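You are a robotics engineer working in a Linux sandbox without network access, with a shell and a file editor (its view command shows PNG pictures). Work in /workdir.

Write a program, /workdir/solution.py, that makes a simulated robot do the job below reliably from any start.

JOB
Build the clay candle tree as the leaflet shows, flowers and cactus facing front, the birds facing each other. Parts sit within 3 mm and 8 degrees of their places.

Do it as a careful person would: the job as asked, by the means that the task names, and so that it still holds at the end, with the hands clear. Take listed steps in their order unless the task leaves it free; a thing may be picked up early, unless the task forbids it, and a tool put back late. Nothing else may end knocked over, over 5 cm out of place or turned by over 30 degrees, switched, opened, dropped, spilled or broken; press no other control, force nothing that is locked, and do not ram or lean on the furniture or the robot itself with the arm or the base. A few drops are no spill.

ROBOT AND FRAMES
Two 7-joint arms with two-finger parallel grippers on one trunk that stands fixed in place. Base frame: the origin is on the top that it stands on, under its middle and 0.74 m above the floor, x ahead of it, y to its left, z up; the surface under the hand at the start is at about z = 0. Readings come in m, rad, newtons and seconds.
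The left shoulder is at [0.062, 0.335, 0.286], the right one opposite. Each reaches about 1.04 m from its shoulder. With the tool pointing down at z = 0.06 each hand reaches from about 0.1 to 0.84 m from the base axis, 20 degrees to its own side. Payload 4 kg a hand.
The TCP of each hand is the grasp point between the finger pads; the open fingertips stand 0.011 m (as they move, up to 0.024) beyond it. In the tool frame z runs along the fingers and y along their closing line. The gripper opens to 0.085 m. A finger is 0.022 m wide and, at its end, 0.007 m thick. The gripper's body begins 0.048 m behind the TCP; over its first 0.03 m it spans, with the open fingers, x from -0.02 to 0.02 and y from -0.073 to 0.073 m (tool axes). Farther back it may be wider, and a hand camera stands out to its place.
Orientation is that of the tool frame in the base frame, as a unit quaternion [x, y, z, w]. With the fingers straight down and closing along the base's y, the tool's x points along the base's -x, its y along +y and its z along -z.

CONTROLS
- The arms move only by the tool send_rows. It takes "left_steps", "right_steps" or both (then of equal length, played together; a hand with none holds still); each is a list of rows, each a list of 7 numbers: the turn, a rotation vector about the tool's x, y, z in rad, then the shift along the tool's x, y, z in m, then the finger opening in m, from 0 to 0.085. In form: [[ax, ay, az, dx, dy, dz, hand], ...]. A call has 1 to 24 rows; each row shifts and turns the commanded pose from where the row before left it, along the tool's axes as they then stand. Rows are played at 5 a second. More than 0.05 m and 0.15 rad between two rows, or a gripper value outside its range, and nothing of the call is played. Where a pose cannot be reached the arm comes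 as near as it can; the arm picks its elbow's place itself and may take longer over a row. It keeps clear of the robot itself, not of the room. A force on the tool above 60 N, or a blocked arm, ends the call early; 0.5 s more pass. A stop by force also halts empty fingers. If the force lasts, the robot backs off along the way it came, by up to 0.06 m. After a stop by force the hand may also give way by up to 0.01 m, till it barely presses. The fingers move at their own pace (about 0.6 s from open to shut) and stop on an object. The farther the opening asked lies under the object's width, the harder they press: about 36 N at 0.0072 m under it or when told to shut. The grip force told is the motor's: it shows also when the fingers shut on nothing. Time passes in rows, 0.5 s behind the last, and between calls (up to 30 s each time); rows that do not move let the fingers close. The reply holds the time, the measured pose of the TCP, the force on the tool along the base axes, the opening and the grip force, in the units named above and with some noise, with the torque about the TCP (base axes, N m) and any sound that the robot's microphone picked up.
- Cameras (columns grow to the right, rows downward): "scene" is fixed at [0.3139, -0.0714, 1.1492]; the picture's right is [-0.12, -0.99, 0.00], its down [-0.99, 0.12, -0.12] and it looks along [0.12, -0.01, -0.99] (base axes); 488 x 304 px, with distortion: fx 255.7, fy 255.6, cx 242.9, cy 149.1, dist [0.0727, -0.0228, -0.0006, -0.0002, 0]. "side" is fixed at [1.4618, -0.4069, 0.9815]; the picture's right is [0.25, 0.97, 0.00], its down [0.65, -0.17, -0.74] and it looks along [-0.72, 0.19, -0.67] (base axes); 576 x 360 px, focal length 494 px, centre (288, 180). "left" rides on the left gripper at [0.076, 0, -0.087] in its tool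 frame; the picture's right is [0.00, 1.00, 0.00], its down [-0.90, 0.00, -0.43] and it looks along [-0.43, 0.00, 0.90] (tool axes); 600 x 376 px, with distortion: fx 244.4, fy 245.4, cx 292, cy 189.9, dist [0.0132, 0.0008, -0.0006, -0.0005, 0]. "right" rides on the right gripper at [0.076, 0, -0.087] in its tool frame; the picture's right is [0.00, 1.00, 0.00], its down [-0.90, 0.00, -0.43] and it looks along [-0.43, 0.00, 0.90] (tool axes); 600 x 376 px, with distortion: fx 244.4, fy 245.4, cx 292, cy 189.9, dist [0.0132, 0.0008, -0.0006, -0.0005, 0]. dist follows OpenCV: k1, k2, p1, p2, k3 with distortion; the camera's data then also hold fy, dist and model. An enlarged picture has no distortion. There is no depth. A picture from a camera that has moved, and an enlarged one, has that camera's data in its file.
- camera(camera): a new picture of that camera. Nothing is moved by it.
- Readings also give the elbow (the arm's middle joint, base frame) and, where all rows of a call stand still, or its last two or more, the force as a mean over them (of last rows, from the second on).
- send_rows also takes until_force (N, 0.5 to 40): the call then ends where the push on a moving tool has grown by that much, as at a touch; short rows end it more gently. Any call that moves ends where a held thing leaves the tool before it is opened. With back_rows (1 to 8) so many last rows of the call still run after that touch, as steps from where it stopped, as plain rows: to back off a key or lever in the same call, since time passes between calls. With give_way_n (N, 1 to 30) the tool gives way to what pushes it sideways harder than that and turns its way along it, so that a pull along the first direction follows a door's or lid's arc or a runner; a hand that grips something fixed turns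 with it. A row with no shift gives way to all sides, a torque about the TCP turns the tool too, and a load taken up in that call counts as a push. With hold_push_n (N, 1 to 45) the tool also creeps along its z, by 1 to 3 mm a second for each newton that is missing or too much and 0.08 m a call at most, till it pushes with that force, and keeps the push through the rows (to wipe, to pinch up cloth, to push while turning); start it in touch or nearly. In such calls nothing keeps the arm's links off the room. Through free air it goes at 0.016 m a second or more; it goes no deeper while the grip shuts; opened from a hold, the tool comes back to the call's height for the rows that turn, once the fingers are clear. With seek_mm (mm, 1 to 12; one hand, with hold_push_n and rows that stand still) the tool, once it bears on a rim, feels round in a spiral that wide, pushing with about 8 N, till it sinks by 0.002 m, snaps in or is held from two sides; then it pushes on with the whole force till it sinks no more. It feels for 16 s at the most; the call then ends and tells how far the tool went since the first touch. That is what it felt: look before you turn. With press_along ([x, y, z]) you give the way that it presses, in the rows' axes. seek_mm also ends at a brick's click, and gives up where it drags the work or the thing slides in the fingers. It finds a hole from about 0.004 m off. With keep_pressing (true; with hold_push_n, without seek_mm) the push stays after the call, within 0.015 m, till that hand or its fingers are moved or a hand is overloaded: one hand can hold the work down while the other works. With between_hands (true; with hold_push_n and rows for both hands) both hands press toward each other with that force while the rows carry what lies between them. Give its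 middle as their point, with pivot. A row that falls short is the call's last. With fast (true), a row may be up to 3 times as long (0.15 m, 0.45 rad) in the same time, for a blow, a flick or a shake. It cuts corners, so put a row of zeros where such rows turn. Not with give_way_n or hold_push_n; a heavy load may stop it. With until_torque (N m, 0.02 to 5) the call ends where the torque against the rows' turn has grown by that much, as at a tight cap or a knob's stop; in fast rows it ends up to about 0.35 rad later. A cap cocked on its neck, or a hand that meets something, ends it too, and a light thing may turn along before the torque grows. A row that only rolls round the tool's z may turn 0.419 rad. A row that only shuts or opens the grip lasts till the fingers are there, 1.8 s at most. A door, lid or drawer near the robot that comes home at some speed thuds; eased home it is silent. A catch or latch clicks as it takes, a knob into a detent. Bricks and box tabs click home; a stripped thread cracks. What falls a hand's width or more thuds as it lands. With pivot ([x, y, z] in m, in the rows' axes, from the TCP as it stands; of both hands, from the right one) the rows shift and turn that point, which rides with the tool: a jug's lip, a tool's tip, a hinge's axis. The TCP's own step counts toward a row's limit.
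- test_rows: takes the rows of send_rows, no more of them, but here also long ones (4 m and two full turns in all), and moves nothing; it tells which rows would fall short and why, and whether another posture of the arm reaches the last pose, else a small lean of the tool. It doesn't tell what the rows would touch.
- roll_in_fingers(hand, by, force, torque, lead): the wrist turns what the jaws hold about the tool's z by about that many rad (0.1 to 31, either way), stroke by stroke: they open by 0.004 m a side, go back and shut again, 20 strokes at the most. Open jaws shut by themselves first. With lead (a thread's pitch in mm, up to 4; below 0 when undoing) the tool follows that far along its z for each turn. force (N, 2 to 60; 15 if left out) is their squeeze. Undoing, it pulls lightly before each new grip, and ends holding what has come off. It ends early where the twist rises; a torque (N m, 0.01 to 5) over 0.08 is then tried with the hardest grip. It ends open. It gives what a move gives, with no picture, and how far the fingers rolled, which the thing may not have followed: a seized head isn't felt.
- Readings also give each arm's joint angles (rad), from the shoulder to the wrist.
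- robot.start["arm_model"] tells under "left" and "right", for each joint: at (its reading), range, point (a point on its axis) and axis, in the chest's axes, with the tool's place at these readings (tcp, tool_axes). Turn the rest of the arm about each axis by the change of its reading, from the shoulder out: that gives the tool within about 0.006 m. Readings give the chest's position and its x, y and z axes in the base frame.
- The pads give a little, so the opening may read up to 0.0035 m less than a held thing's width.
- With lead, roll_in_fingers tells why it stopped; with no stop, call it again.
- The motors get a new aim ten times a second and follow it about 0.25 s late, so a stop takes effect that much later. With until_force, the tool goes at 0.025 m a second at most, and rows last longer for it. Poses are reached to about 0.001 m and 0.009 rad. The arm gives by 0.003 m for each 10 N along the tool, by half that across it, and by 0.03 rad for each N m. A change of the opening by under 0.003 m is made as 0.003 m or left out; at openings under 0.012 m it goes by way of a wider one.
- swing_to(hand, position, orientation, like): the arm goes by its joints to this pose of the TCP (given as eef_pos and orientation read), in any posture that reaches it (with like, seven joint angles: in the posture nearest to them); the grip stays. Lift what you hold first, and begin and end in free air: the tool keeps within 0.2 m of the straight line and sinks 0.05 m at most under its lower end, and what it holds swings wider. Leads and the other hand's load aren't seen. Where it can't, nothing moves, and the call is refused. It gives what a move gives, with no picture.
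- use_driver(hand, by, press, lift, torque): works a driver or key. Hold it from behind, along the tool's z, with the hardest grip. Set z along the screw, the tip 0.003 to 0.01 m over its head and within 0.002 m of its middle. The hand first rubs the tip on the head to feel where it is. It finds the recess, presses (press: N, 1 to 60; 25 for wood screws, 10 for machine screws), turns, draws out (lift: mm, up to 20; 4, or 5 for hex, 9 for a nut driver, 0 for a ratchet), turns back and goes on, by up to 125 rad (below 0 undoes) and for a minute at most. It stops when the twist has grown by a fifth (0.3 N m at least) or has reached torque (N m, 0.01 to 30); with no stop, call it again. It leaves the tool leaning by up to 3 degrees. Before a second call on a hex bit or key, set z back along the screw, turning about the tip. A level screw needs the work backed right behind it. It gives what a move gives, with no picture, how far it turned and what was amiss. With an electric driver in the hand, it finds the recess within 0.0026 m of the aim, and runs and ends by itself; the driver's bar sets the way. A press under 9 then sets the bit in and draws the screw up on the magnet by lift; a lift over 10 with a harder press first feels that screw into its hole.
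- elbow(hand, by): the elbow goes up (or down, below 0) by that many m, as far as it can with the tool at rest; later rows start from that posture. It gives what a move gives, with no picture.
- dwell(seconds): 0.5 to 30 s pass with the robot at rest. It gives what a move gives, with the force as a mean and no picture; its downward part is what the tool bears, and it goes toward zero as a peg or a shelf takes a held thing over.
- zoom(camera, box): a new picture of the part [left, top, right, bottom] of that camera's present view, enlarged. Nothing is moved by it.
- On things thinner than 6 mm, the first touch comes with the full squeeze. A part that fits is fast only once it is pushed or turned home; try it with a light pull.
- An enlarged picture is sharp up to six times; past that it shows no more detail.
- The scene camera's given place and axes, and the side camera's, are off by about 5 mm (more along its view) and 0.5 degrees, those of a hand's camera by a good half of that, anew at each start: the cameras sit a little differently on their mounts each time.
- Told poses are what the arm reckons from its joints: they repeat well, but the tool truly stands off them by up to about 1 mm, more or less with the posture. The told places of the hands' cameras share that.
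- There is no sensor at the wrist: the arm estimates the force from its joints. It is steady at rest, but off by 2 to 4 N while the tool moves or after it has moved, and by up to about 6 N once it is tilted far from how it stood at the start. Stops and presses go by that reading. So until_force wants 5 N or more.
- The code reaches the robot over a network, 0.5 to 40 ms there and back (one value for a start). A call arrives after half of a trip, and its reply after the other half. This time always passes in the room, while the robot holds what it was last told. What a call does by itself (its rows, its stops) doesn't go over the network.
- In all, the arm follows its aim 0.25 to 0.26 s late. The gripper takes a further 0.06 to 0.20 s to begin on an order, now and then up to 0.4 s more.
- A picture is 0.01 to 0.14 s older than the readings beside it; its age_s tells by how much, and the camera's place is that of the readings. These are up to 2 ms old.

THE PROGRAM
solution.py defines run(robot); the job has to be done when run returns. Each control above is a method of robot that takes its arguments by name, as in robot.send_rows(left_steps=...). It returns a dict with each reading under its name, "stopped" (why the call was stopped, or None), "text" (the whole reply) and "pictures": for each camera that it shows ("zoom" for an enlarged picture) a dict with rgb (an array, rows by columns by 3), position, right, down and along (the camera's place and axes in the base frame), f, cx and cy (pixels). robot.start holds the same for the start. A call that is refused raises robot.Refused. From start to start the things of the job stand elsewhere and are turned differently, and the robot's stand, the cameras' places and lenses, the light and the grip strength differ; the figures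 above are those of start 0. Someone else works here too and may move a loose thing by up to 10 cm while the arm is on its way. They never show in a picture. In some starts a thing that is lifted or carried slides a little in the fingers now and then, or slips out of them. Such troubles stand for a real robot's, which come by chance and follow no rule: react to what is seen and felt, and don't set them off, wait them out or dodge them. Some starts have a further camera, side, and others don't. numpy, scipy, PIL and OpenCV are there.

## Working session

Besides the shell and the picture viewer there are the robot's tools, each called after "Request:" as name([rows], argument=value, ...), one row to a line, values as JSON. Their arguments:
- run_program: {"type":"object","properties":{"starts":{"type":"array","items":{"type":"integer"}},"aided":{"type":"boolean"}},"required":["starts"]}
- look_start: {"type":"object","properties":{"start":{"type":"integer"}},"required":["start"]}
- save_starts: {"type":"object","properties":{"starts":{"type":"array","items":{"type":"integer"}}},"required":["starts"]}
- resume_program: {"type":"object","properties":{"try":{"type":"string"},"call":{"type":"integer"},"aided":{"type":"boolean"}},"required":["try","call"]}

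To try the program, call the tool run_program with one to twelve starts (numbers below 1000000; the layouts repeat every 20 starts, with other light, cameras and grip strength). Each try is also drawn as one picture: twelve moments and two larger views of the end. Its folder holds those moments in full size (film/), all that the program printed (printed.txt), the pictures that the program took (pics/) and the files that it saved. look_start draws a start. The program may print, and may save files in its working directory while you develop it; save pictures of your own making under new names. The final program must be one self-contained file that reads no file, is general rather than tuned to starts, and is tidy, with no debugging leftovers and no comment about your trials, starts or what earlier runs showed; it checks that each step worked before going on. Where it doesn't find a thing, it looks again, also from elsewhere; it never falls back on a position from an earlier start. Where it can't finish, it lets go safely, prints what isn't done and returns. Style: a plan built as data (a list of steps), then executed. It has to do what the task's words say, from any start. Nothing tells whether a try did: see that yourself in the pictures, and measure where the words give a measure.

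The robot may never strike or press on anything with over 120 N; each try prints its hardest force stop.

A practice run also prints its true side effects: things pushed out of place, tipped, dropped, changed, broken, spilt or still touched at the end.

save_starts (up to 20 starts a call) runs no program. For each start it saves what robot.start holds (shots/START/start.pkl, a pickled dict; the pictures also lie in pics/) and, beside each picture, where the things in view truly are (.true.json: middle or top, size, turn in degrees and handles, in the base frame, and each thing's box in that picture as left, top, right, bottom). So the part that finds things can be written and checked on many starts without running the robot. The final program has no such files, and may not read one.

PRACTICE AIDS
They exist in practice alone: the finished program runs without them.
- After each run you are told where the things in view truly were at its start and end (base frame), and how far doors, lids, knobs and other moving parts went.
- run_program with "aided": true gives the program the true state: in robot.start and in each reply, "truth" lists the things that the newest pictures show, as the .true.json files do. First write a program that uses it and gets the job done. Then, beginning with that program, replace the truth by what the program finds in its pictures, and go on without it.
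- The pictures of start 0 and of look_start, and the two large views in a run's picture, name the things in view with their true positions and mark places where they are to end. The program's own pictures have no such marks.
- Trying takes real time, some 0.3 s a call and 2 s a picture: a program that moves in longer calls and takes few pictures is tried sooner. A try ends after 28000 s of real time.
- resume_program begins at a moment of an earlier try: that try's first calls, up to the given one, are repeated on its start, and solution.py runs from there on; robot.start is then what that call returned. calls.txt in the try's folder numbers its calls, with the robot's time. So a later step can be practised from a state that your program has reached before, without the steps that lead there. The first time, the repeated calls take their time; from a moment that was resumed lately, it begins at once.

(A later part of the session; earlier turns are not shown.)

Request:
run_program(starts=[80,89,85,92,94,98,99,81,84,87,91,96], aided=true)

```text
start 80: the program ran to its end; ended at 755 s after 496 calls; force stops 0; side effects: none; picture: runs/020_start80/film.png
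truly, at the start (base frame, m): clay tree foot middle [0.457, -0.233, 0.103], turned -11.0 degrees; long bough middle [0.514, -0.045, 0.028], turned 138.0 degrees; tall bead middle [0.282, -0.127, 0.021], turned -33.0 degrees; short bough middle [0.725, -0.265, 0.025], turned -6.0 degrees; short bead middle [0.201, 0.195, 0.011], turned 56.0 degrees; clay cactus middle [0.273, 0.12, 0.029], turned -148.0 degrees; clay pineapple middle [0.337, 0.039, 0.027], turned 133.0 degrees; clay pineapple middle [0.164, 0.296, 0.027], turned 115.0 degrees; yellow clay flower middle [0.637, -0.336, 0.025], turned 141.0 degrees; yellow clay flower middle [0.245, -0.061, 0.025], turned -73.0 degrees; pink clay flower middle [0.553, -0.349, 0.025], turned 130.0 degrees; pink clay flower middle [0.385, -0.019, 0.025], turned 121.0 degrees; clay bird middle [0.688, -0.374, 0.023], turned 147.0 degrees; clay bird middle [0.181, 0.049, 0.023], turned 90.0 degrees; candle cup middle [0.596, -0.436, 0.018], turned -108.0 degrees; candle cup middle [0.336, -0.068, 0.018], turned 116.0 degrees
truly, at the end (base frame, m): clay tree foot middle [0.457, -0.233, 0.103], turned -11.0 degrees; long bough middle [0.456, -0.233, 0.104], turned 169.0 degrees; tall bead middle [0.457, -0.233, 0.123], turned -12.0 degrees; short bough middle [0.456, -0.232, 0.169], turned -11.0 degrees; short bead middle [0.456, -0.233, 0.181], turned -11.0 degrees; clay cactus middle [0.445, -0.293, 0.052], turned 169.0 degrees; clay pineapple middle [0.406, -0.268, 0.05], turned 80.0 degrees; clay pineapple middle [0.491, -0.283, 0.05], turned 119.0 degrees; yellow clay flower middle [0.512, -0.243, 0.122], turned 170.0 degrees; yellow clay flower middle [0.401, -0.223, 0.122], turned -11.0 degrees; pink clay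 flower middle [0.556, -0.252, 0.128], turned 170.0 degrees; pink clay flower middle [0.357, -0.215, 0.128], turned 169.0 degrees; clay bird middle [0.53, -0.246, 0.203], turned 170.0 degrees; clay bird middle [0.382, -0.218, 0.203], turned -11.0 degrees; candle cup middle [0.307, -0.205, 0.138], turned -72.0 degrees; candle cup middle [0.457, -0.233, 0.21], turned 91.0 degrees

start 89: the program ran to its end; ended at 990 s after 618 calls; force stops 0; side effects: none; picture: runs/020_start89/film.png
truly, at the start (base frame, m): clay tree foot middle [0.396, -0.221, 0.103], turned 51.0 degrees; long bough middle [0.455, -0.091, 0.028], turned 134.0 degrees; tall bead middle [0.312, -0.421, 0.021], turned -28.0 degrees; short bough middle [0.731, -0.4, 0.025], turned 137.0 degrees; short bead middle [0.546, -0.095, 0.011], turned -18.0 degrees; clay cactus middle [0.281, -0.054, 0.029], turned 14.0 degrees; clay pineapple middle [0.199, 0.147, 0.027], turned -5.0 degrees; clay pineapple middle [0.071, -0.111, 0.027], turned 135.0 degrees; yellow clay flower middle [0.53, -0.329, 0.025], turned -167.0 degrees; yellow clay flower middle [0.159, -0.109, 0.025], turned 130.0 degrees; pink clay flower middle [0.529, -0.42, 0.025], turned 149.0 degrees; pink clay flower middle [0.22, 0.013, 0.025], turned -176.0 degrees; clay bird middle [0.627, -0.408, 0.023], turned 161.0 degrees; clay bird middle [0.126, 0.018, 0.023], turned 120.0 degrees; candle cup middle [0.659, -0.259, 0.018], turned 177.0 degrees; candle cup middle [0.265, -0.158, 0.018], turned 22.0 degrees
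truly, at the end (base frame, m): clay tree foot middle [0.396, -0.221, 0.103], turned 51.0 degrees; long bough middle [0.397, -0.22, 0.104], turned 51.0 degrees; tall bead middle [0.396, -0.22, 0.123], turned -42.0 degrees; short bough middle [0.396, -0.22, 0.169], turned -129.0 degrees; short bead middle [0.397, -0.221, 0.181], turned -39.0 degrees; clay cactus middle [0.443, -0.259, 0.052], turned 52.0 degrees; clay pineapple middle [0.457, -0.214, 0.05], turned -31.0 degrees; clay pineapple middle [0.403, -0.281, 0.05], turned -39.0 degrees; yellow clay flower middle [0.432, -0.177, 0.122], turned -129.0 degrees; yellow clay flower middle [0.362, -0.264, 0.122], turned -131.0 degrees; pink clay flower middle [0.333, -0.3, 0.128], turned -128.0 degrees; pink clay flower middle [0.461, -0.141, 0.128], turned -128.0 degrees; clay bird middle [0.349, -0.279, 0.203], turned 51.0 degrees; clay bird middle [0.443, -0.162, 0.203], turned -129.0 degrees; candle cup middle [0.302, -0.339, 0.138], turned 168.0 degrees; candle cup middle [0.396, -0.221, 0.21], turned 58.0 degrees

start 85: the program ran to its end; ended at 870 s after 550 calls; force stops 0; side effects: none; picture: runs/020_start85/film.png
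truly, at the start (base frame, m): clay tree foot middle [0.185, -0.13, 0.103], turned 173.0 degrees; long bough middle [0.407, 0.073, 0.028], turned -31.0 degrees; tall bead middle [0.409, -0.279, 0.021], turned -69.0 degrees; short bough middle [0.674, -0.231, 0.025], turned -44.0 degrees; short bead middle [0.097, -0.002, 0.011], turned 124.0 degrees; clay cactus middle [0.226, 0.212, 0.029], turned 135.0 degrees; clay pineapple middle [-0.016, 0.25, 0.027], turned 113.0 degrees; clay pineapple middle [0.223, 0.301, 0.027], turned -110.0 degrees; yellow clay flower middle [0.499, -0.187, 0.025], turned 135.0 degrees; yellow clay flower middle [0.11, 0.088, 0.025], turned 135.0 degrees; pink clay flower middle [0.442, -0.244, 0.025], turned 135.0 degrees; pink clay flower middle [0.166, 0.145, 0.025], turned 135.0 degrees; clay bird middle [0.55, -0.26, 0.023], turned 1.0 degrees; clay bird middle [0.114, 0.197, 0.023], turned 135.0 degrees; candle cup middle [0.678, -0.347, 0.018], turned -80.0 degrees; candle cup middle [0.267, 0.253, 0.018], turned -94.0 degrees
truly, at the end (base frame, m): clay tree foot middle [0.159, -0.191, 0.103], turned 173.0 degrees; long bough middle [0.159, -0.191, 0.104], turned -6.0 degrees; tall bead middle [0.159, -0.191, 0.123], turned -96.0 degrees; short bough middle [0.159, -0.191, 0.169], turned 175.0 degrees; short bead middle [0.159, -0.191, 0.181], turned 174.0 degrees; clay cactus middle [0.166, -0.13, 0.052], turned 173.0 degrees; clay pineapple middle [0.121, -0.143, 0.05], turned -29.0 degrees; clay pineapple middle [0.207, -0.153, 0.05], turned -117.0 degrees; yellow clay flower middle [0.214, -0.197, 0.122], turned 174.0 degrees; yellow clay flower middle [0.103, -0.185, 0.122], turned 172.0 degrees; pink clay flower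 middle [0.26, -0.201, 0.128], turned 175.0 degrees; pink clay flower middle [0.057, -0.18, 0.128], turned 172.0 degrees; clay bird middle [0.234, -0.198, 0.203], turned 174.0 degrees; clay bird middle [0.085, -0.183, 0.203], turned -6.0 degrees; candle cup middle [0.31, -0.207, 0.138], turned -57.0 degrees; candle cup middle [0.008, -0.175, 0.138], turned 15.0 degrees

start 92: the program ran to its end; ended at 1016 s after 606 calls; force stops 0; side effects: none; picture: runs/020_start92/film.png
truly, at the start (base frame, m): clay tree foot middle [0.261, -0.289, 0.103], turned 156.0 degrees; long bough middle [-0.052, -0.38, 0.028], turned -96.0 degrees; tall bead middle [0.264, -0.018, 0.021], turned -160.0 degrees; short bough middle [-0.016, 0.184, 0.025], turned -108.0 degrees; short bead middle [0.022, -0.617, 0.011], turned -112.0 degrees; clay cactus middle [0.017, -0.506, 0.029], turned -70.0 degrees; clay pineapple middle [-0.003, -0.698, 0.027], turned 62.0 degrees; clay pineapple middle [0.281, -0.551, 0.027], turned -159.0 degrees; yellow clay flower middle [0.022, -0.144, 0.025], turned 141.0 degrees; yellow clay flower middle [0.208, -0.502, 0.025], turned -123.0 degrees; pink clay flower middle [0.136, -0.027, 0.025], turned -117.0 degrees; pink clay flower middle [0.094, -0.407, 0.025], turned -143.0 degrees; clay bird middle [0.121, 0.086, 0.023], turned -89.0 degrees; clay bird middle [0.184, -0.565, 0.023], turned 91.0 degrees; candle cup middle [0.247, 0.198, 0.018], turned -153.0 degrees; candle cup middle [0.044, -0.231, 0.018], turned 164.0 degrees
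truly, at the end (base frame, m): clay tree foot middle [0.261, -0.289, 0.103], turned 156.0 degrees; long bough middle [0.261, -0.289, 0.104], turned -25.0 degrees; tall bead middle [0.261, -0.29, 0.123], turned 155.0 degrees; short bough middle [0.261, -0.289, 0.169], turned 156.0 degrees; short bead middle [0.261, -0.289, 0.181], turned -114.0 degrees; clay cactus middle [0.286, -0.234, 0.052], turned -25.0 degrees; clay pineapple middle [0.24, -0.232, 0.05], turned 143.0 degrees; clay pineapple middle [0.318, -0.268, 0.05], turned -170.0 degrees; yellow clay flower middle [0.21, -0.266, 0.122], turned 152.0 degrees; yellow clay flower middle [0.312, -0.313, 0.122], turned -25.0 degrees; pink clay flower middle [0.168, -0.247, 0.128], turned 155.0 degrees; pink clay flower middle [0.353, -0.332, 0.128], turned 155.0 degrees; clay bird middle [0.329, -0.321, 0.203], turned 156.0 degrees; clay bird middle [0.192, -0.258, 0.203], turned -24.0 degrees; candle cup middle [0.398, -0.353, 0.138], turned -156.0 degrees; candle cup middle [0.261, -0.289, 0.21], turned -177.0 degrees

start 94: the program ran to its end; ended at 847 s after 520 calls; force stops 0; side effects: none; picture: runs/020_start94/film.png
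truly, at the start (base frame, m): clay tree foot middle [0.333, -0.139, 0.103], turned -50.0 degrees; long bough middle [0.431, 0.041, 0.028], turned 138.0 degrees; tall bead middle [0.463, -0.347, 0.021], turned 100.0 degrees; short bough middle [0.656, -0.317, 0.025], turned -132.0 degrees; short bead middle [0.096, -0.003, 0.011], turned -5.0 degrees; clay cactus middle [0.193, 0.05, 0.029], turned -161.0 degrees; clay pineapple middle [0.23, 0.124, 0.027], turned 34.0 degrees; clay pineapple middle [-0.114, 0.269, 0.027], turned -36.0 degrees; yellow clay flower middle [0.458, -0.193, 0.025], turned -17.0 degrees; yellow clay flower middle [0.275, 0.087, 0.025], turned 156.0 degrees; pink clay flower middle [0.425, -0.286, 0.025], turned 143.0 degrees; pink clay flower middle [0.103, 0.111, 0.025], turned 151.0 degrees; clay bird middle [0.606, -0.226, 0.023], turned 147.0 degrees; clay bird middle [0.075, 0.189, 0.023], turned -97.0 degrees; candle cup middle [0.129, -0.205, 0.018], turned 48.0 degrees; candle cup middle [-0.083, 0.073, 0.018], turned 0.0 degrees
truly, at the end (base frame, m): clay tree foot middle [0.333, -0.139, 0.103], turned -50.0 degrees; long bough middle [0.332, -0.139, 0.104], turned 129.0 degrees; tall bead middle [0.333, -0.139, 0.123], turned 130.0 degrees; short bough middle [0.333, -0.139, 0.169], turned -50.0 degrees; short bead middle [0.333, -0.139, 0.181], turned 40.0 degrees; clay cactus middle [0.286, -0.177, 0.052], turned 131.0 degrees; clay pineapple middle [0.272, -0.133, 0.05], turned 104.0 degrees; clay pineapple middle [0.327, -0.2, 0.05], turned 137.0 degrees; yellow clay flower middle [0.368, -0.182, 0.122], turned -51.0 degrees; yellow clay flower middle [0.297, -0.096, 0.122], turned 129.0 degrees; pink clay flower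 middle [0.397, -0.218, 0.128], turned 131.0 degrees; pink clay flower middle [0.268, -0.06, 0.128], turned 129.0 degrees; clay bird middle [0.381, -0.196, 0.203], turned 130.0 degrees; clay bird middle [0.284, -0.081, 0.203], turned -49.0 degrees; candle cup middle [0.333, -0.139, 0.21], turned 73.0 degrees; candle cup middle [0.236, -0.021, 0.138], turned -49.0 degrees

start 98: the program ran to its end; ended at 822 s after 524 calls; force stops 0; side effects: none; picture: runs/020_start98/film.png
truly, at the start (base frame, m): clay tree foot middle [0.246, -0.258, 0.103], turned -83.0 degrees; long bough middle [0.43, -0.255, 0.028], turned 90.0 degrees; tall bead middle [0.242, -0.397, 0.021], turned -50.0 degrees; short bough middle [0.281, -0.77, 0.025], turned 86.0 degrees; short bead middle [0.352, -0.419, 0.011], turned 135.0 degrees; clay cactus middle [0.379, -0.016, 0.029], turned 98.0 degrees; clay pineapple middle [0.415, 0.097, 0.027], turned -100.0 degrees; clay pineapple middle [0.245, 0.038, 0.027], turned 85.0 degrees; yellow clay flower middle [0.315, -0.487, 0.025], turned 97.0 degrees; yellow clay flower middle [0.149, 0.032, 0.025], turned 81.0 degrees; pink clay flower middle [0.164, -0.385, 0.025], turned 86.0 degrees; pink clay flower middle [0.301, -0.083, 0.025], turned 107.0 degrees; clay bird middle [0.332, -0.54, 0.023], turned 9.0 degrees; clay bird middle [0.329, 0.079, 0.023], turned 63.0 degrees; candle cup middle [0.147, -0.454, 0.018], turned -158.0 degrees; candle cup middle [0.165, -0.063, 0.018], turned -141.0 degrees
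truly, at the end (base frame, m): clay tree foot middle [0.246, -0.258, 0.103], turned -83.0 degrees; long bough middle [0.246, -0.259, 0.104], turned 97.0 degrees; tall bead middle [0.246, -0.258, 0.123], turned -83.0 degrees; short bough middle [0.247, -0.258, 0.169], turned 97.0 degrees; short bead middle [0.247, -0.258, 0.181], turned -173.0 degrees; clay cactus middle [0.186, -0.266, 0.052], turned 96.0 degrees; clay pineapple middle [0.208, -0.306, 0.05], turned -78.0 degrees; clay pineapple middle [0.198, -0.221, 0.05], turned 122.0 degrees; yellow clay flower middle [0.253, -0.314, 0.122], turned 97.0 degrees; yellow clay flower middle [0.238, -0.203, 0.122], turned 94.0 degrees; pink clay flower middle [0.259, -0.36, 0.128], turned 96.0 degrees; pink clay flower middle [0.233, -0.158, 0.128], turned 97.0 degrees; clay bird middle [0.255, -0.333, 0.203], turned 97.0 degrees; clay bird middle [0.237, -0.184, 0.203], turned -84.0 degrees; candle cup middle [0.265, -0.409, 0.138], turned 164.0 degrees; candle cup middle [0.246, -0.258, 0.21], turned -164.0 degrees

start 99: the program ran to its end; ended at 931 s after 574 calls; force stops 0; side effects: none; picture: runs/020_start99/film.png
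truly, at the start (base frame, m): clay tree foot middle [0.222, -0.132, 0.103], turned -129.0 degrees; long bough middle [0.441, 0.049, 0.028], turned 136.0 degrees; tall bead middle [0.368, -0.25, 0.021], turned 8.0 degrees; short bough middle [0.641, -0.197, 0.025], turned 177.0 degrees; short bead middle [0.34, 0.005, 0.011], turned -8.0 degrees; clay cactus middle [0.256, 0.163, 0.029], turned 131.0 degrees; clay pineapple middle [0.128, 0.241, 0.027], turned -23.0 degrees; clay pineapple middle [0.061, 0.088, 0.027], turned 35.0 degrees; yellow clay flower middle [0.521, -0.11, 0.025], turned 171.0 degrees; yellow clay flower middle [0.086, -0.058, 0.025], turned -167.0 degrees; pink clay flower middle [0.41, -0.127, 0.025], turned 125.0 degrees; pink clay flower middle [0.29, 0.193, 0.025], turned 117.0 degrees; clay bird middle [0.52, -0.28, 0.023], turned 130.0 degrees; clay bird middle [0.111, 0.19, 0.023], turned -55.0 degrees; candle cup middle [0.601, -0.338, 0.018], turned -135.0 degrees; candle cup middle [0.149, 0.024, 0.018], turned -167.0 degrees
truly, at the end (base frame, m): clay tree foot middle [0.276, -0.162, 0.103], turned -129.0 degrees; long bough middle [0.276, -0.161, 0.104], turned 52.0 degrees; tall bead middle [0.276, -0.161, 0.123], turned 53.0 degrees; short bough middle [0.276, -0.161, 0.169], turned -129.0 degrees; short bead middle [0.276, -0.162, 0.181], turned -39.0 degrees; clay cactus middle [0.229, -0.123, 0.052], turned -129.0 degrees; clay pineapple middle [0.216, -0.168, 0.05], turned 119.0 degrees; clay pineapple middle [0.27, -0.101, 0.05], turned 129.0 degrees; yellow clay flower middle [0.311, -0.117, 0.122], turned -130.0 degrees; yellow clay flower middle [0.241, -0.205, 0.122], turned -126.0 degrees; pink clay flower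 middle [0.34, -0.081, 0.128], turned 52.0 degrees; pink clay flower middle [0.212, -0.241, 0.128], turned -127.0 degrees; clay bird middle [0.229, -0.219, 0.203], turned 51.0 degrees; clay bird middle [0.324, -0.103, 0.203], turned -129.0 degrees; candle cup middle [0.37, -0.042, 0.138], turned -99.0 degrees; candle cup middle [0.276, -0.162, 0.21], turned -100.0 degrees

start 81: the program ran to its end; ended at 753 s after 515 calls; force stops 0; side effects: none; picture: runs/020_start81/film.png
truly, at the start (base frame, m): clay tree foot middle [0.355, -0.216, 0.103], turned 118.0 degrees; long bough middle [0.476, -0.009, 0.028], turned 139.0 degrees; tall bead middle [0.468, -0.426, 0.021], turned 76.0 degrees; short bough middle [0.662, -0.224, 0.025], turned 126.0 degrees; short bead middle [0.146, -0.166, 0.011], turned 161.0 degrees; clay cactus middle [0.314, 0.124, 0.029], turned 81.0 degrees; clay pineapple middle [0.292, 0.028, 0.027], turned -127.0 degrees; clay pineapple middle [0.212, 0.229, 0.027], turned 153.0 degrees; yellow clay flower middle [0.578, -0.295, 0.025], turned 141.0 degrees; yellow clay flower middle [0.16, -0.008, 0.025], turned -73.0 degrees; pink clay flower middle [0.508, -0.301, 0.025], turned 165.0 degrees; pink clay flower middle [0.24, -0.058, 0.025], turned 163.0 degrees; clay bird middle [0.631, -0.334, 0.023], turned 142.0 degrees; clay bird middle [0.135, 0.061, 0.023], turned 107.0 degrees; candle cup middle [0.43, -0.077, 0.018], turned 42.0 degrees; candle cup middle [0.311, -0.029, 0.018], turned 54.0 degrees
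truly, at the end (base frame, m): clay tree foot middle [0.355, -0.216, 0.103], turned 118.0 degrees; long bough middle [0.356, -0.216, 0.104], turned 118.0 degrees; tall bead middle [0.355, -0.216, 0.123], turned 114.0 degrees; short bough middle [0.355, -0.215, 0.169], turned 118.0 degrees; short bead middle [0.355, -0.216, 0.181], turned -152.0 degrees; clay cactus middle [0.409, -0.187, 0.052], turned 118.0 degrees; clay pineapple middle [0.414, -0.233, 0.05], turned 128.0 degrees; clay pineapple middle [0.373, -0.158, 0.05], turned 164.0 degrees; yellow clay flower middle [0.382, -0.265, 0.122], turned 118.0 degrees; yellow clay flower middle [0.33, -0.166, 0.122], turned -62.0 degrees; pink clay flower middle [0.402, -0.306, 0.128], turned 118.0 degrees; pink clay flower middle [0.308, -0.125, 0.128], turned 117.0 degrees; clay bird middle [0.39, -0.282, 0.203], turned 117.0 degrees; clay bird middle [0.321, -0.149, 0.203], turned -63.0 degrees; candle cup middle [0.355, -0.216, 0.21], turned 11.0 degrees; candle cup middle [0.285, -0.081, 0.138], turned 35.0 degrees

start 84: the program ran to its end; ended at 472 s after 272 calls; force stops 0; side effects: none; picture: runs/020_start84/film.png
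truly, at the start (base frame, m): clay tree foot middle [0.336, -0.274, 0.103], turned 137.0 degrees; long bough middle [0.48, -0.108, 0.028], turned 131.0 degrees; tall bead middle [0.442, -0.197, 0.021], turned 163.0 degrees; short bough middle [0.694, -0.326, 0.025], turned 110.0 degrees; short bead middle [0.211, 0.116, 0.011], turned 112.0 degrees; clay cactus middle [0.287, 0.079, 0.029], turned -101.0 degrees; clay pineapple middle [0.347, 0.096, 0.027], turned -108.0 degrees; clay pineapple middle [0.014, 0.17, 0.027], turned -79.0 degrees; yellow clay flower middle [0.518, -0.299, 0.025], turned 143.0 degrees; yellow clay flower middle [0.152, -0.198, 0.025], turned 137.0 degrees; pink clay flower middle [0.521, -0.387, 0.025], turned 79.0 degrees; pink clay flower middle [0.181, -0.081, 0.025], turned 141.0 degrees; clay bird middle [0.649, -0.424, 0.023], turned 115.0 degrees; clay bird middle [0.172, 0.034, 0.023], turned 120.0 degrees; candle cup middle [0.619, -0.672, 0.018], turned -70.0 degrees; candle cup middle [0.317, -0.09, 0.018], turned 142.0 degrees
truly, at the end (base frame, m): clay tree foot middle [0.335, -0.274, 0.103], turned 137.0 degrees; long bough middle [0.335, -0.274, 0.104], turned 138.0 degrees; tall bead middle [0.406, -0.359, 0.019], turned -169.0 degrees; short bough middle [0.694, -0.326, 0.025], turned 110.0 degrees; short bead middle [0.211, 0.116, 0.011], turned 112.0 degrees; clay cactus middle [0.377, -0.23, 0.052], turned 134.0 degrees; clay pineapple middle [0.396, -0.272, 0.05], turned -152.0 degrees; clay pineapple middle [0.333, -0.213, 0.05], turned -56.0 degrees; yellow clay flower middle [0.377, -0.312, 0.122], turned 138.0 degrees; yellow clay flower middle [0.294, -0.237, 0.122], turned 137.0 degrees; pink clay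 flower middle [0.411, -0.343, 0.128], turned 138.0 degrees; pink clay flower middle [0.26, -0.206, 0.128], turned 138.0 degrees; clay bird middle [0.649, -0.424, 0.023], turned 115.0 degrees; clay bird middle [0.172, 0.034, 0.023], turned 120.0 degrees; candle cup middle [0.619, -0.672, 0.018], turned -70.0 degrees; candle cup middle [0.317, -0.09, 0.018], turned 142.0 degrees

start 87: the program ran to its end; ended at 752 s after 481 calls; force stops 0; side effects: none; picture: runs/020_start87/film.png
truly, at the start (base frame, m): clay tree foot middle [0.343, -0.217, 0.103], turned -41.0 degrees; long bough middle [0.475, -0.062, 0.028], turned 143.0 degrees; tall bead middle [0.199, -0.129, 0.021], turned -144.0 degrees; short bough middle [0.664, -0.251, 0.025], turned 132.0 degrees; short bead middle [0.134, -0.029, 0.011], turned 50.0 degrees; clay cactus middle [0.26, 0.116, 0.029], turned 110.0 degrees; clay pineapple middle [0.057, 0.067, 0.027], turned 60.0 degrees; clay pineapple middle [0.311, 0.072, 0.027], turned 117.0 degrees; yellow clay flower middle [0.538, -0.229, 0.025], turned 160.0 degrees; yellow clay flower middle [0.215, 0.017, 0.025], turned 117.0 degrees; pink clay flower middle [0.555, -0.323, 0.025], turned 102.0 degrees; pink clay flower middle [0.203, -0.042, 0.025], turned 123.0 degrees; clay bird middle [0.545, -0.414, 0.023], turned 155.0 degrees; clay bird middle [0.18, 0.127, 0.023], turned 69.0 degrees; candle cup middle [0.455, -0.351, 0.018], turned -70.0 degrees; candle cup middle [0.275, -0.087, 0.018], turned 67.0 degrees
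truly, at the end (base frame, m): clay tree foot middle [0.343, -0.217, 0.103], turned -41.0 degrees; long bough middle [0.343, -0.217, 0.104], turned 139.0 degrees; tall bead middle [0.343, -0.218, 0.123], turned 139.0 degrees; short bough middle [0.343, -0.217, 0.169], turned 139.0 degrees; short bead middle [0.343, -0.217, 0.181], turned 139.0 degrees; clay cactus middle [0.303, -0.263, 0.052], turned -40.0 degrees; clay pineapple middle [0.348, -0.278, 0.05], turned 10.0 degrees; clay pineapple middle [0.282, -0.222, 0.05], turned 167.0 degrees; yellow clay flower middle [0.385, -0.253, 0.122], turned 140.0 degrees; yellow clay flower middle [0.301, -0.181, 0.122], turned 139.0 degrees; pink clay flower middle [0.42, -0.283, 0.128], turned 140.0 degrees; pink clay flower middle [0.265, -0.15, 0.128], turned 140.0 degrees; clay bird middle [0.4, -0.267, 0.203], turned 139.0 degrees; clay bird middle [0.286, -0.168, 0.203], turned -41.0 degrees; candle cup middle [0.458, -0.316, 0.138], turned -65.0 degrees; candle cup middle [0.343, -0.217, 0.21], turned 25.0 degrees

start 91: the program ran to its end; ended at 717 s after 425 calls; force stops 9, the hardest at 102 N; side effects: none; picture: runs/020_start91/film.png
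truly, at the start (base frame, m): clay tree foot middle [0.234, -0.147, 0.103], turned -180.0 degrees; long bough middle [0.416, -0.233, 0.028], turned 80.0 degrees; tall bead middle [0.22, -0.283, 0.021], turned 173.0 degrees; short bough middle [0.431, -0.512, 0.025], turned 93.0 degrees; short bead middle [0.06, -0.111, 0.011], turned -174.0 degrees; clay cactus middle [0.394, 0.001, 0.029], turned 109.0 degrees; clay pineapple middle [0.346, 0.216, 0.027], turned 62.0 degrees; clay pineapple middle [0.375, 0.268, 0.027], turned 120.0 degrees; yellow clay flower middle [0.33, -0.407, 0.025], turned 21.0 degrees; yellow clay flower middle [0.201, -0.025, 0.025], turned 142.0 degrees; pink clay flower middle [0.29, -0.513, 0.025], turned 99.0 degrees; pink clay flower middle [0.284, 0.021, 0.025], turned -14.0 degrees; clay bird middle [0.325, -0.592, 0.023], turned 82.0 degrees; clay bird middle [0.222, 0.041, 0.023], turned 96.0 degrees; candle cup middle [0.193, -0.414, 0.018], turned 162.0 degrees; candle cup middle [0.374, 0.067, 0.018], turned 29.0 degrees
truly, at the end (base frame, m): clay tree foot middle [0.234, -0.147, 0.103], turned -180.0 degrees; long bough middle [0.233, -0.147, 0.104], turned -179.0 degrees; tall bead middle [0.233, -0.147, 0.123], turned -180.0 degrees; short bough middle [0.234, -0.147, 0.169], turned -179.0 degrees; short bead middle [0.234, -0.146, 0.181], turned -178.0 degrees; clay cactus middle [0.233, -0.085, 0.052], turned 1.0 degrees; clay pineapple middle [0.277, -0.103, 0.05], turned 78.0 degrees; clay pineapple middle [0.191, -0.104, 0.05], turned 124.0 degrees; yellow clay flower middle [0.289, -0.147, 0.122], turned -1.0 degrees; yellow clay flower middle [0.177, -0.148, 0.122], turned 179.0 degrees; pink clay flower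 middle [0.335, -0.145, 0.128], turned -180.0 degrees; pink clay flower middle [0.131, -0.149, 0.128], turned 0.0 degrees; clay bird middle [0.159, -0.148, 0.203], turned 1.0 degrees; clay bird middle [0.309, -0.146, 0.203], turned -179.0 degrees; candle cup middle [0.081, -0.149, 0.138], turned 118.0 degrees; candle cup middle [0.234, -0.147, 0.21], turned 29.0 degrees

start 96: the program ran to its end; ended at 711 s after 481 calls; force stops 0; side effects: none; picture: runs/020_start96/film.png
truly, at the start (base frame, m): clay tree foot middle [0.374, -0.201, 0.103], turned -128.0 degrees; long bough middle [0.469, -0.036, 0.028], turned 136.0 degrees; tall bead middle [0.496, -0.458, 0.021], turned 166.0 degrees; short bough middle [0.671, -0.263, 0.025], turned 142.0 degrees; short bead middle [0.518, -0.004, 0.011], turned -52.0 degrees; clay cactus middle [0.143, 0.104, 0.029], turned 113.0 degrees; clay pineapple middle [0.116, 0.215, 0.027], turned 57.0 degrees; clay pineapple middle [0.424, -0.076, 0.027], turned 22.0 degrees; yellow clay flower middle [0.449, -0.326, 0.025], turned 134.0 degrees; yellow clay flower middle [0.216, 0.023, 0.025], turned 63.0 degrees; pink clay flower middle [0.51, -0.246, 0.025], turned 145.0 degrees; pink clay flower middle [0.313, 0.019, 0.025], turned 111.0 degrees; clay bird middle [0.539, -0.392, 0.023], turned 25.0 degrees; clay bird middle [0.153, -0.034, 0.023], turned 109.0 degrees; candle cup middle [0.387, -0.403, 0.018], turned -6.0 degrees; candle cup middle [0.233, -0.082, 0.018], turned 179.0 degrees
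truly, at the end (base frame, m): clay tree foot middle [0.374, -0.201, 0.103], turned -128.0 degrees; long bough middle [0.375, -0.202, 0.104], turned 53.0 degrees; tall bead middle [0.375, -0.202, 0.123], turned -126.0 degrees; short bough middle [0.374, -0.201, 0.169], turned -128.0 degrees; short bead middle [0.374, -0.202, 0.181], turned -38.0 degrees; clay cactus middle [0.326, -0.164, 0.052], turned -128.0 degrees; clay pineapple middle [0.314, -0.208, 0.05], turned -176.0 degrees; clay pineapple middle [0.367, -0.141, 0.05], turned 14.0 degrees; yellow clay flower middle [0.34, -0.246, 0.122], turned 52.0 degrees; yellow clay flower middle [0.408, -0.157, 0.122], turned 52.0 degrees; pink clay flower middle [0.312, -0.282, 0.128], turned -128.0 degrees; pink clay flower middle [0.436, -0.121, 0.128], turned 52.0 degrees; clay bird middle [0.42, -0.142, 0.203], turned -128.0 degrees; clay bird middle [0.328, -0.26, 0.203], turned 52.0 degrees; candle cup middle [0.282, -0.322, 0.138], turned -1.0 degrees; candle cup middle [0.374, -0.201, 0.21], turned 170.0 degrees
```

```bash
cd /workdir; for d in runs/020_*; do echo "== ${d##*start}: $(grep -v '^setback' $d/printed.txt | head -1 | cut -c1-150)"; grep -E "SETBACK|STOPPED|REFUSED|NOTE (adjust|make|bough|miss)" $d/log.txt | cut -c1-120 | head -14; done
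```

```text
== 80: the candle tree is built
== 81: the candle tree is built
  52   81.6 NOTE miss cactus[306,131]0.60
  52   81.6 SETBACK the cactus is not where it was
 228  349.4 NOTE miss pink_flower[509,-309]0.60
 228  349.4 SETBACK the pink flower is not where it was
== 84: not done: tall bead, short bough, short bead, left bird, right bird, top cup, left cup, right cup, top candle, left candle, right candle
 244  369.3 STOPPED swing_to stopped (right hand): the held thing left the tool; the commanded pose is now the measured 
 244  369.3 NOTE miss tall_bead[394,-252]0.60
 244  369.3 SETBACK the part slipped out
 249  385.6 NOTE make_room tall_bead[403,-381]0.60L 1
 251  392.6 SETBACK there is no room to move the tall bead
 251  392.6 NOTE make_room tall_bead[403,-381]0.60L 1
 253  400.2 SETBACK there is no room to move the tall bead
 253  400.2 NOTE make_room tall_bead[403,-381]0.60L 1
 256  408.6 SETBACK there is no room to move the tall bead
 256  408.6 NOTE make_room tall_bead[407,-381]0.60L 1
 259  418.8 SETBACK there is no room to move the tall bead
 259  418.8 NOTE make_room tall_bead[407,-381]0.60L 1
 262  432.9 SETBACK there is no room to move the tall bead
 262  432.9 NOTE make_room tall_bead[407,-381]0.60L 1
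== 85: the candle tree is built
  26   42.4 SETBACK the foot could not be measured
== 87: the candle tree is built
== 89: the candle tree is built
  85  135.9 SETBACK the pineapple does not keep still
 187  322.4 SETBACK there is no way to take the yellow flower
 281  460.3 STOPPED send_rows stopped in row 4 (right hand): the held thing left the tool; the commanded pose is now the
 282  465.5 NOTE miss tall_bead[396,-278]0.60
 282  465.5 SETBACK the part slipped out
 452  721.0 NOTE miss cup[737,-516]0.60L
 452  721.0 SETBACK the cup is not where it was
 483  778.1 STOPPED send_rows stopped in row 3 (right hand): the held thing left the tool; the commanded pose is now the
 483  778.1 NOTE miss cup[588,-253]0.60
 483  778.1 SETBACK the part slipped out
 496  806.1 NOTE miss cup[588,-237]0.60L
 496  806.1 SETBACK the cup is not where it was
== 91: not done: right cup, top candle, left candle, right candle
 416  690.6 STOPPED swing_to stopped (right hand): the force on the tool passed its limit at 71 N (the readings are from
 416  690.6 SETBACK the arm was stopped on its way
 417  693.5 STOPPED swing_to stopped (right hand): the force on the tool passed its limit at 85 N (the readings are from
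 417  693.5 SETBACK the arm was stopped on its way
 418  696.6 STOPPED swing_to stopped (right hand): the force on the tool passed its limit at 86 N (the readings are from
 418  696.6 SETBACK the arm was stopped on its way
 419  699.6 STOPPED swing_to stopped (right hand): the force on the tool passed its limit at 89 N (the readings are from
 419  699.6 SETBACK the arm was stopped on its way
 420  702.4 STOPPED swing_to stopped (right hand): the force on the tool passed its limit at 67 N (the readings are from
 420  702.4 SETBACK the arm was stopped on its way
 421  705.3 STOPPED swing_to stopped (right hand): the force on the tool passed its limit at 64 N (the readings are from
 421  705.3 SETBACK the arm was stopped on its way
 422  708.1 STOPPED swing_to stopped (right hand): the force on the tool passed its limit at 102 N (the readings are fro
 422  708.1 SETBACK the arm was stopped on its way
== 92: the candle tree is built
  42   58.0 NOTE make_room pink_flower[92,-407]0.60 0
 253  408.7 SETBACK the pink flower has shifted too far in the fingers
 255  415.1 SETBACK there is no way to set the pink flower down
 580  963.7 NOTE adjust left bird
== 94: the candle tree is built
 145  262.7 STOPPED send_rows stopped in row 24 (right hand): the force on the tool changed by as much as was asked; the
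 404  665.5 SETBACK the fingers did not get hold of the cup
 407  673.0 NOTE miss cup[-83,74]0.60
 407  673.0 SETBACK the cup is not where it was
== 96: the candle tree is built
== 98: the candle tree is built
  46   64.7 NOTE make_room tall_bead[243,-384]0.60 0
== 99: the candle tree is built
  27   40.2 SETBACK the foot could not be measured
 162  263.5 STOPPED send_rows stopped in row 4 (right hand): the held thing left the tool; the commanded pose is now the
 162  263.5 NOTE miss long_bough[440,49]0.60
 162  263.5 SETBACK the part slipped out
 316  534.9 STOPPED send_rows stopped in row 4 (right hand): the held thing left the tool; the commanded pose is now the
 316  534.9 NOTE miss short_bough[642,-196]0.60
 316  534.9 SETBACK the part slipped out
 367  616.5 SETBACK there is no way to take the bird
```

```bash
cd /workdir; awk '$1>=396' runs/020_start91/log.txt | grep -v -E "fit |judge" | cut -c1-330 | head -40; ls runs/020_start91/film
```

```text
 396  663.3   swing r [-2.,0.45,0.,1.2,0.,1.5,1.77] off 0.04 [-144.,-779.,330.]
 396  663.3   swing r [-2.,0.45,0.,1.2,0.,1.5,1.77] off 0.04 [-144.,-779.,330.]
 397  667.9   swing l [1.2,0.59,0.,1.14,-0.17,1.36,-1.48] off 0.01 [215.,-211.,279.]
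 398  669.3   swing l [1.28,0.39,0.,1.39,-0.37,1.39,-1.47] off 0.02 [86.,-146.,320.]
 399  670.7   swing l [1.28,0.46,0.,1.58,-0.4,1.15,-1.36] off 0.04 [87.,-146.,230.]
 400  670.7   in hand [13.6,-0.2,50.] change [-0.,-0.,-0.][-0.1,0.,0.] true [-1.6,-0.5,-0.2] tilt 1 foot [-0.2,0.,1.1] yaw -0.2 tilt 0 alike 0.69
 402  672.6   straight l 41.8 err [0.1,-0.,-0.4] [0.,0.3,-0.] F [-0.2,-1.9,-3.5] 
 403  672.6   in hand [13.5,-0.3,50.1] change [-0.1,-0.,-0.][-0.,0.1,0.] true [-0.9,0.1,-0.] tilt 0 foot [0.1,1.6,1.1] yaw -0.3 tilt 0 alike 0.69
 405  674.2   straight l 1.9 err [0.3,0.2,0.1] [-0.2,0.1,-0.1] F [-0.3,-1.5,-3.2] 
 406  676.7   straight l 14.8 err [0.2,-0.4,-0.] [-0.3,0.1,0.1] F [1.,-0.6,-3.] {'until_force': 5}
 407  676.7   lowered True (0, 0, 0) height 0.3
 408  676.7   in hand [13.7,-0.2,49.9] change [0.1,0.1,0.1][0.1,-0.1,-0.] true [-1.3,-0.4,0.5] tilt 0 foot [0.1,1.7,1.1] yaw -0.3 tilt 0 alike 0.72
 409  678.3   straight l 0.9 err [0.4,0.3,0.2] [-0.2,-0.,0.1] F [0.8,-0.2,-3.7] {'until_force': 8}
 410  679.3   grip l 0.041 -> 0.0412 drift [0.,0.,0.][0.,0.,0.]
 411  680.4   straight l 58.7 err [-0.2,-0.2,0.6] [-0.2,-0.,0.1] F [0.5,-0.6,-4.] 
 412  680.4 PLACED left cup true [-1.2,0.1,0.1] tilt 0 base [-1.1,1.6,-0.3] yaw 0.7 tilt 0
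 412  680.4 STEP right cup cpu 221
 412  680.4   grip r 0.033 -> 0.0328 drift [0.,0.,0.][0.,0.,0.]
 413  684.6   swing l [1.29,0.42,-0.01,1.5,-0.36,1.23,-1.44] off 0.00 [85.,-149.,271.]
 414  687.0   swing l [0.6,0.05,0.,1.4,0.,1.7,-1.4] off 0.07 [331.,143.,435.]
 415  689.1   swing r [-1.78,0.45,0.03,1.28,-0.01,1.42,1.83] off 0.02 [-50.,-808.,308.]
 416  690.6 STOPPED swing_to stopped (right hand): the force on the tool passed its limit at 71 N (the readings are from after the stop); the commanded pose is now the measured one
 416  690.6 SETBACK the arm was stopped on its way
 416  690.6 STEP right cup cpu 225
 416  690.6   grip r 0.033 -> 0.0304 drift [0.,0.,0.][0.,0.,0.]
 417  693.5 STOPPED swing_to stopped (right hand): the force on the tool passed its limit at 85 N (the readings are from after the stop); the commanded pose is now the measured one
 417  693.5 SETBACK the arm was stopped on its way
 417  693.5 STEP right cup cpu 226
 417  693.5   grip r 0.033 -> 0.032 drift [0.,0.,0.][0.,0.,0.]
 418  696.6 STOPPED swing_to stopped (right hand): the force on the tool passed its limit at 86 N (the readings are from after the stop); the commanded pose is now the measured one
 418  696.6 SETBACK the arm was stopped on its way
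 418  696.6 STEP right cup cpu 228
 418  696.6   grip r 0.033 -> 0.0312 drift [0.,0.,0.][0.,0.,0.]
 419  699.6 STOPPED swing_to stopped (right hand): the force on the tool passed its limit at 89 N (the readings are from after the stop); the commanded pose is now the measured one
 419  699.6 SETBACK the arm was stopped on its way
 419  699.6 STEP right cup cpu 230
 419  699.6   grip r 0.033 -> 0.0328 drift [0.,0.,0.][0.,0.,0.]
 420  702.4 STOPPED swing_to stopped (right hand): the force on the tool passed its limit at 67 N (the readings are from after the stop); the commanded pose is now the measured one
 420  702.4 SETBACK the arm was stopped on its way
 420  702.4 STEP right cup cpu 231
00_0s.png
01_26s.png
02_54s.png
03_104s.png
04_131s.png
05_165s.png
06_211s.png
07_270s.png
08_339s.png
09_482s.png
10_598s.png
11_717s.png
```

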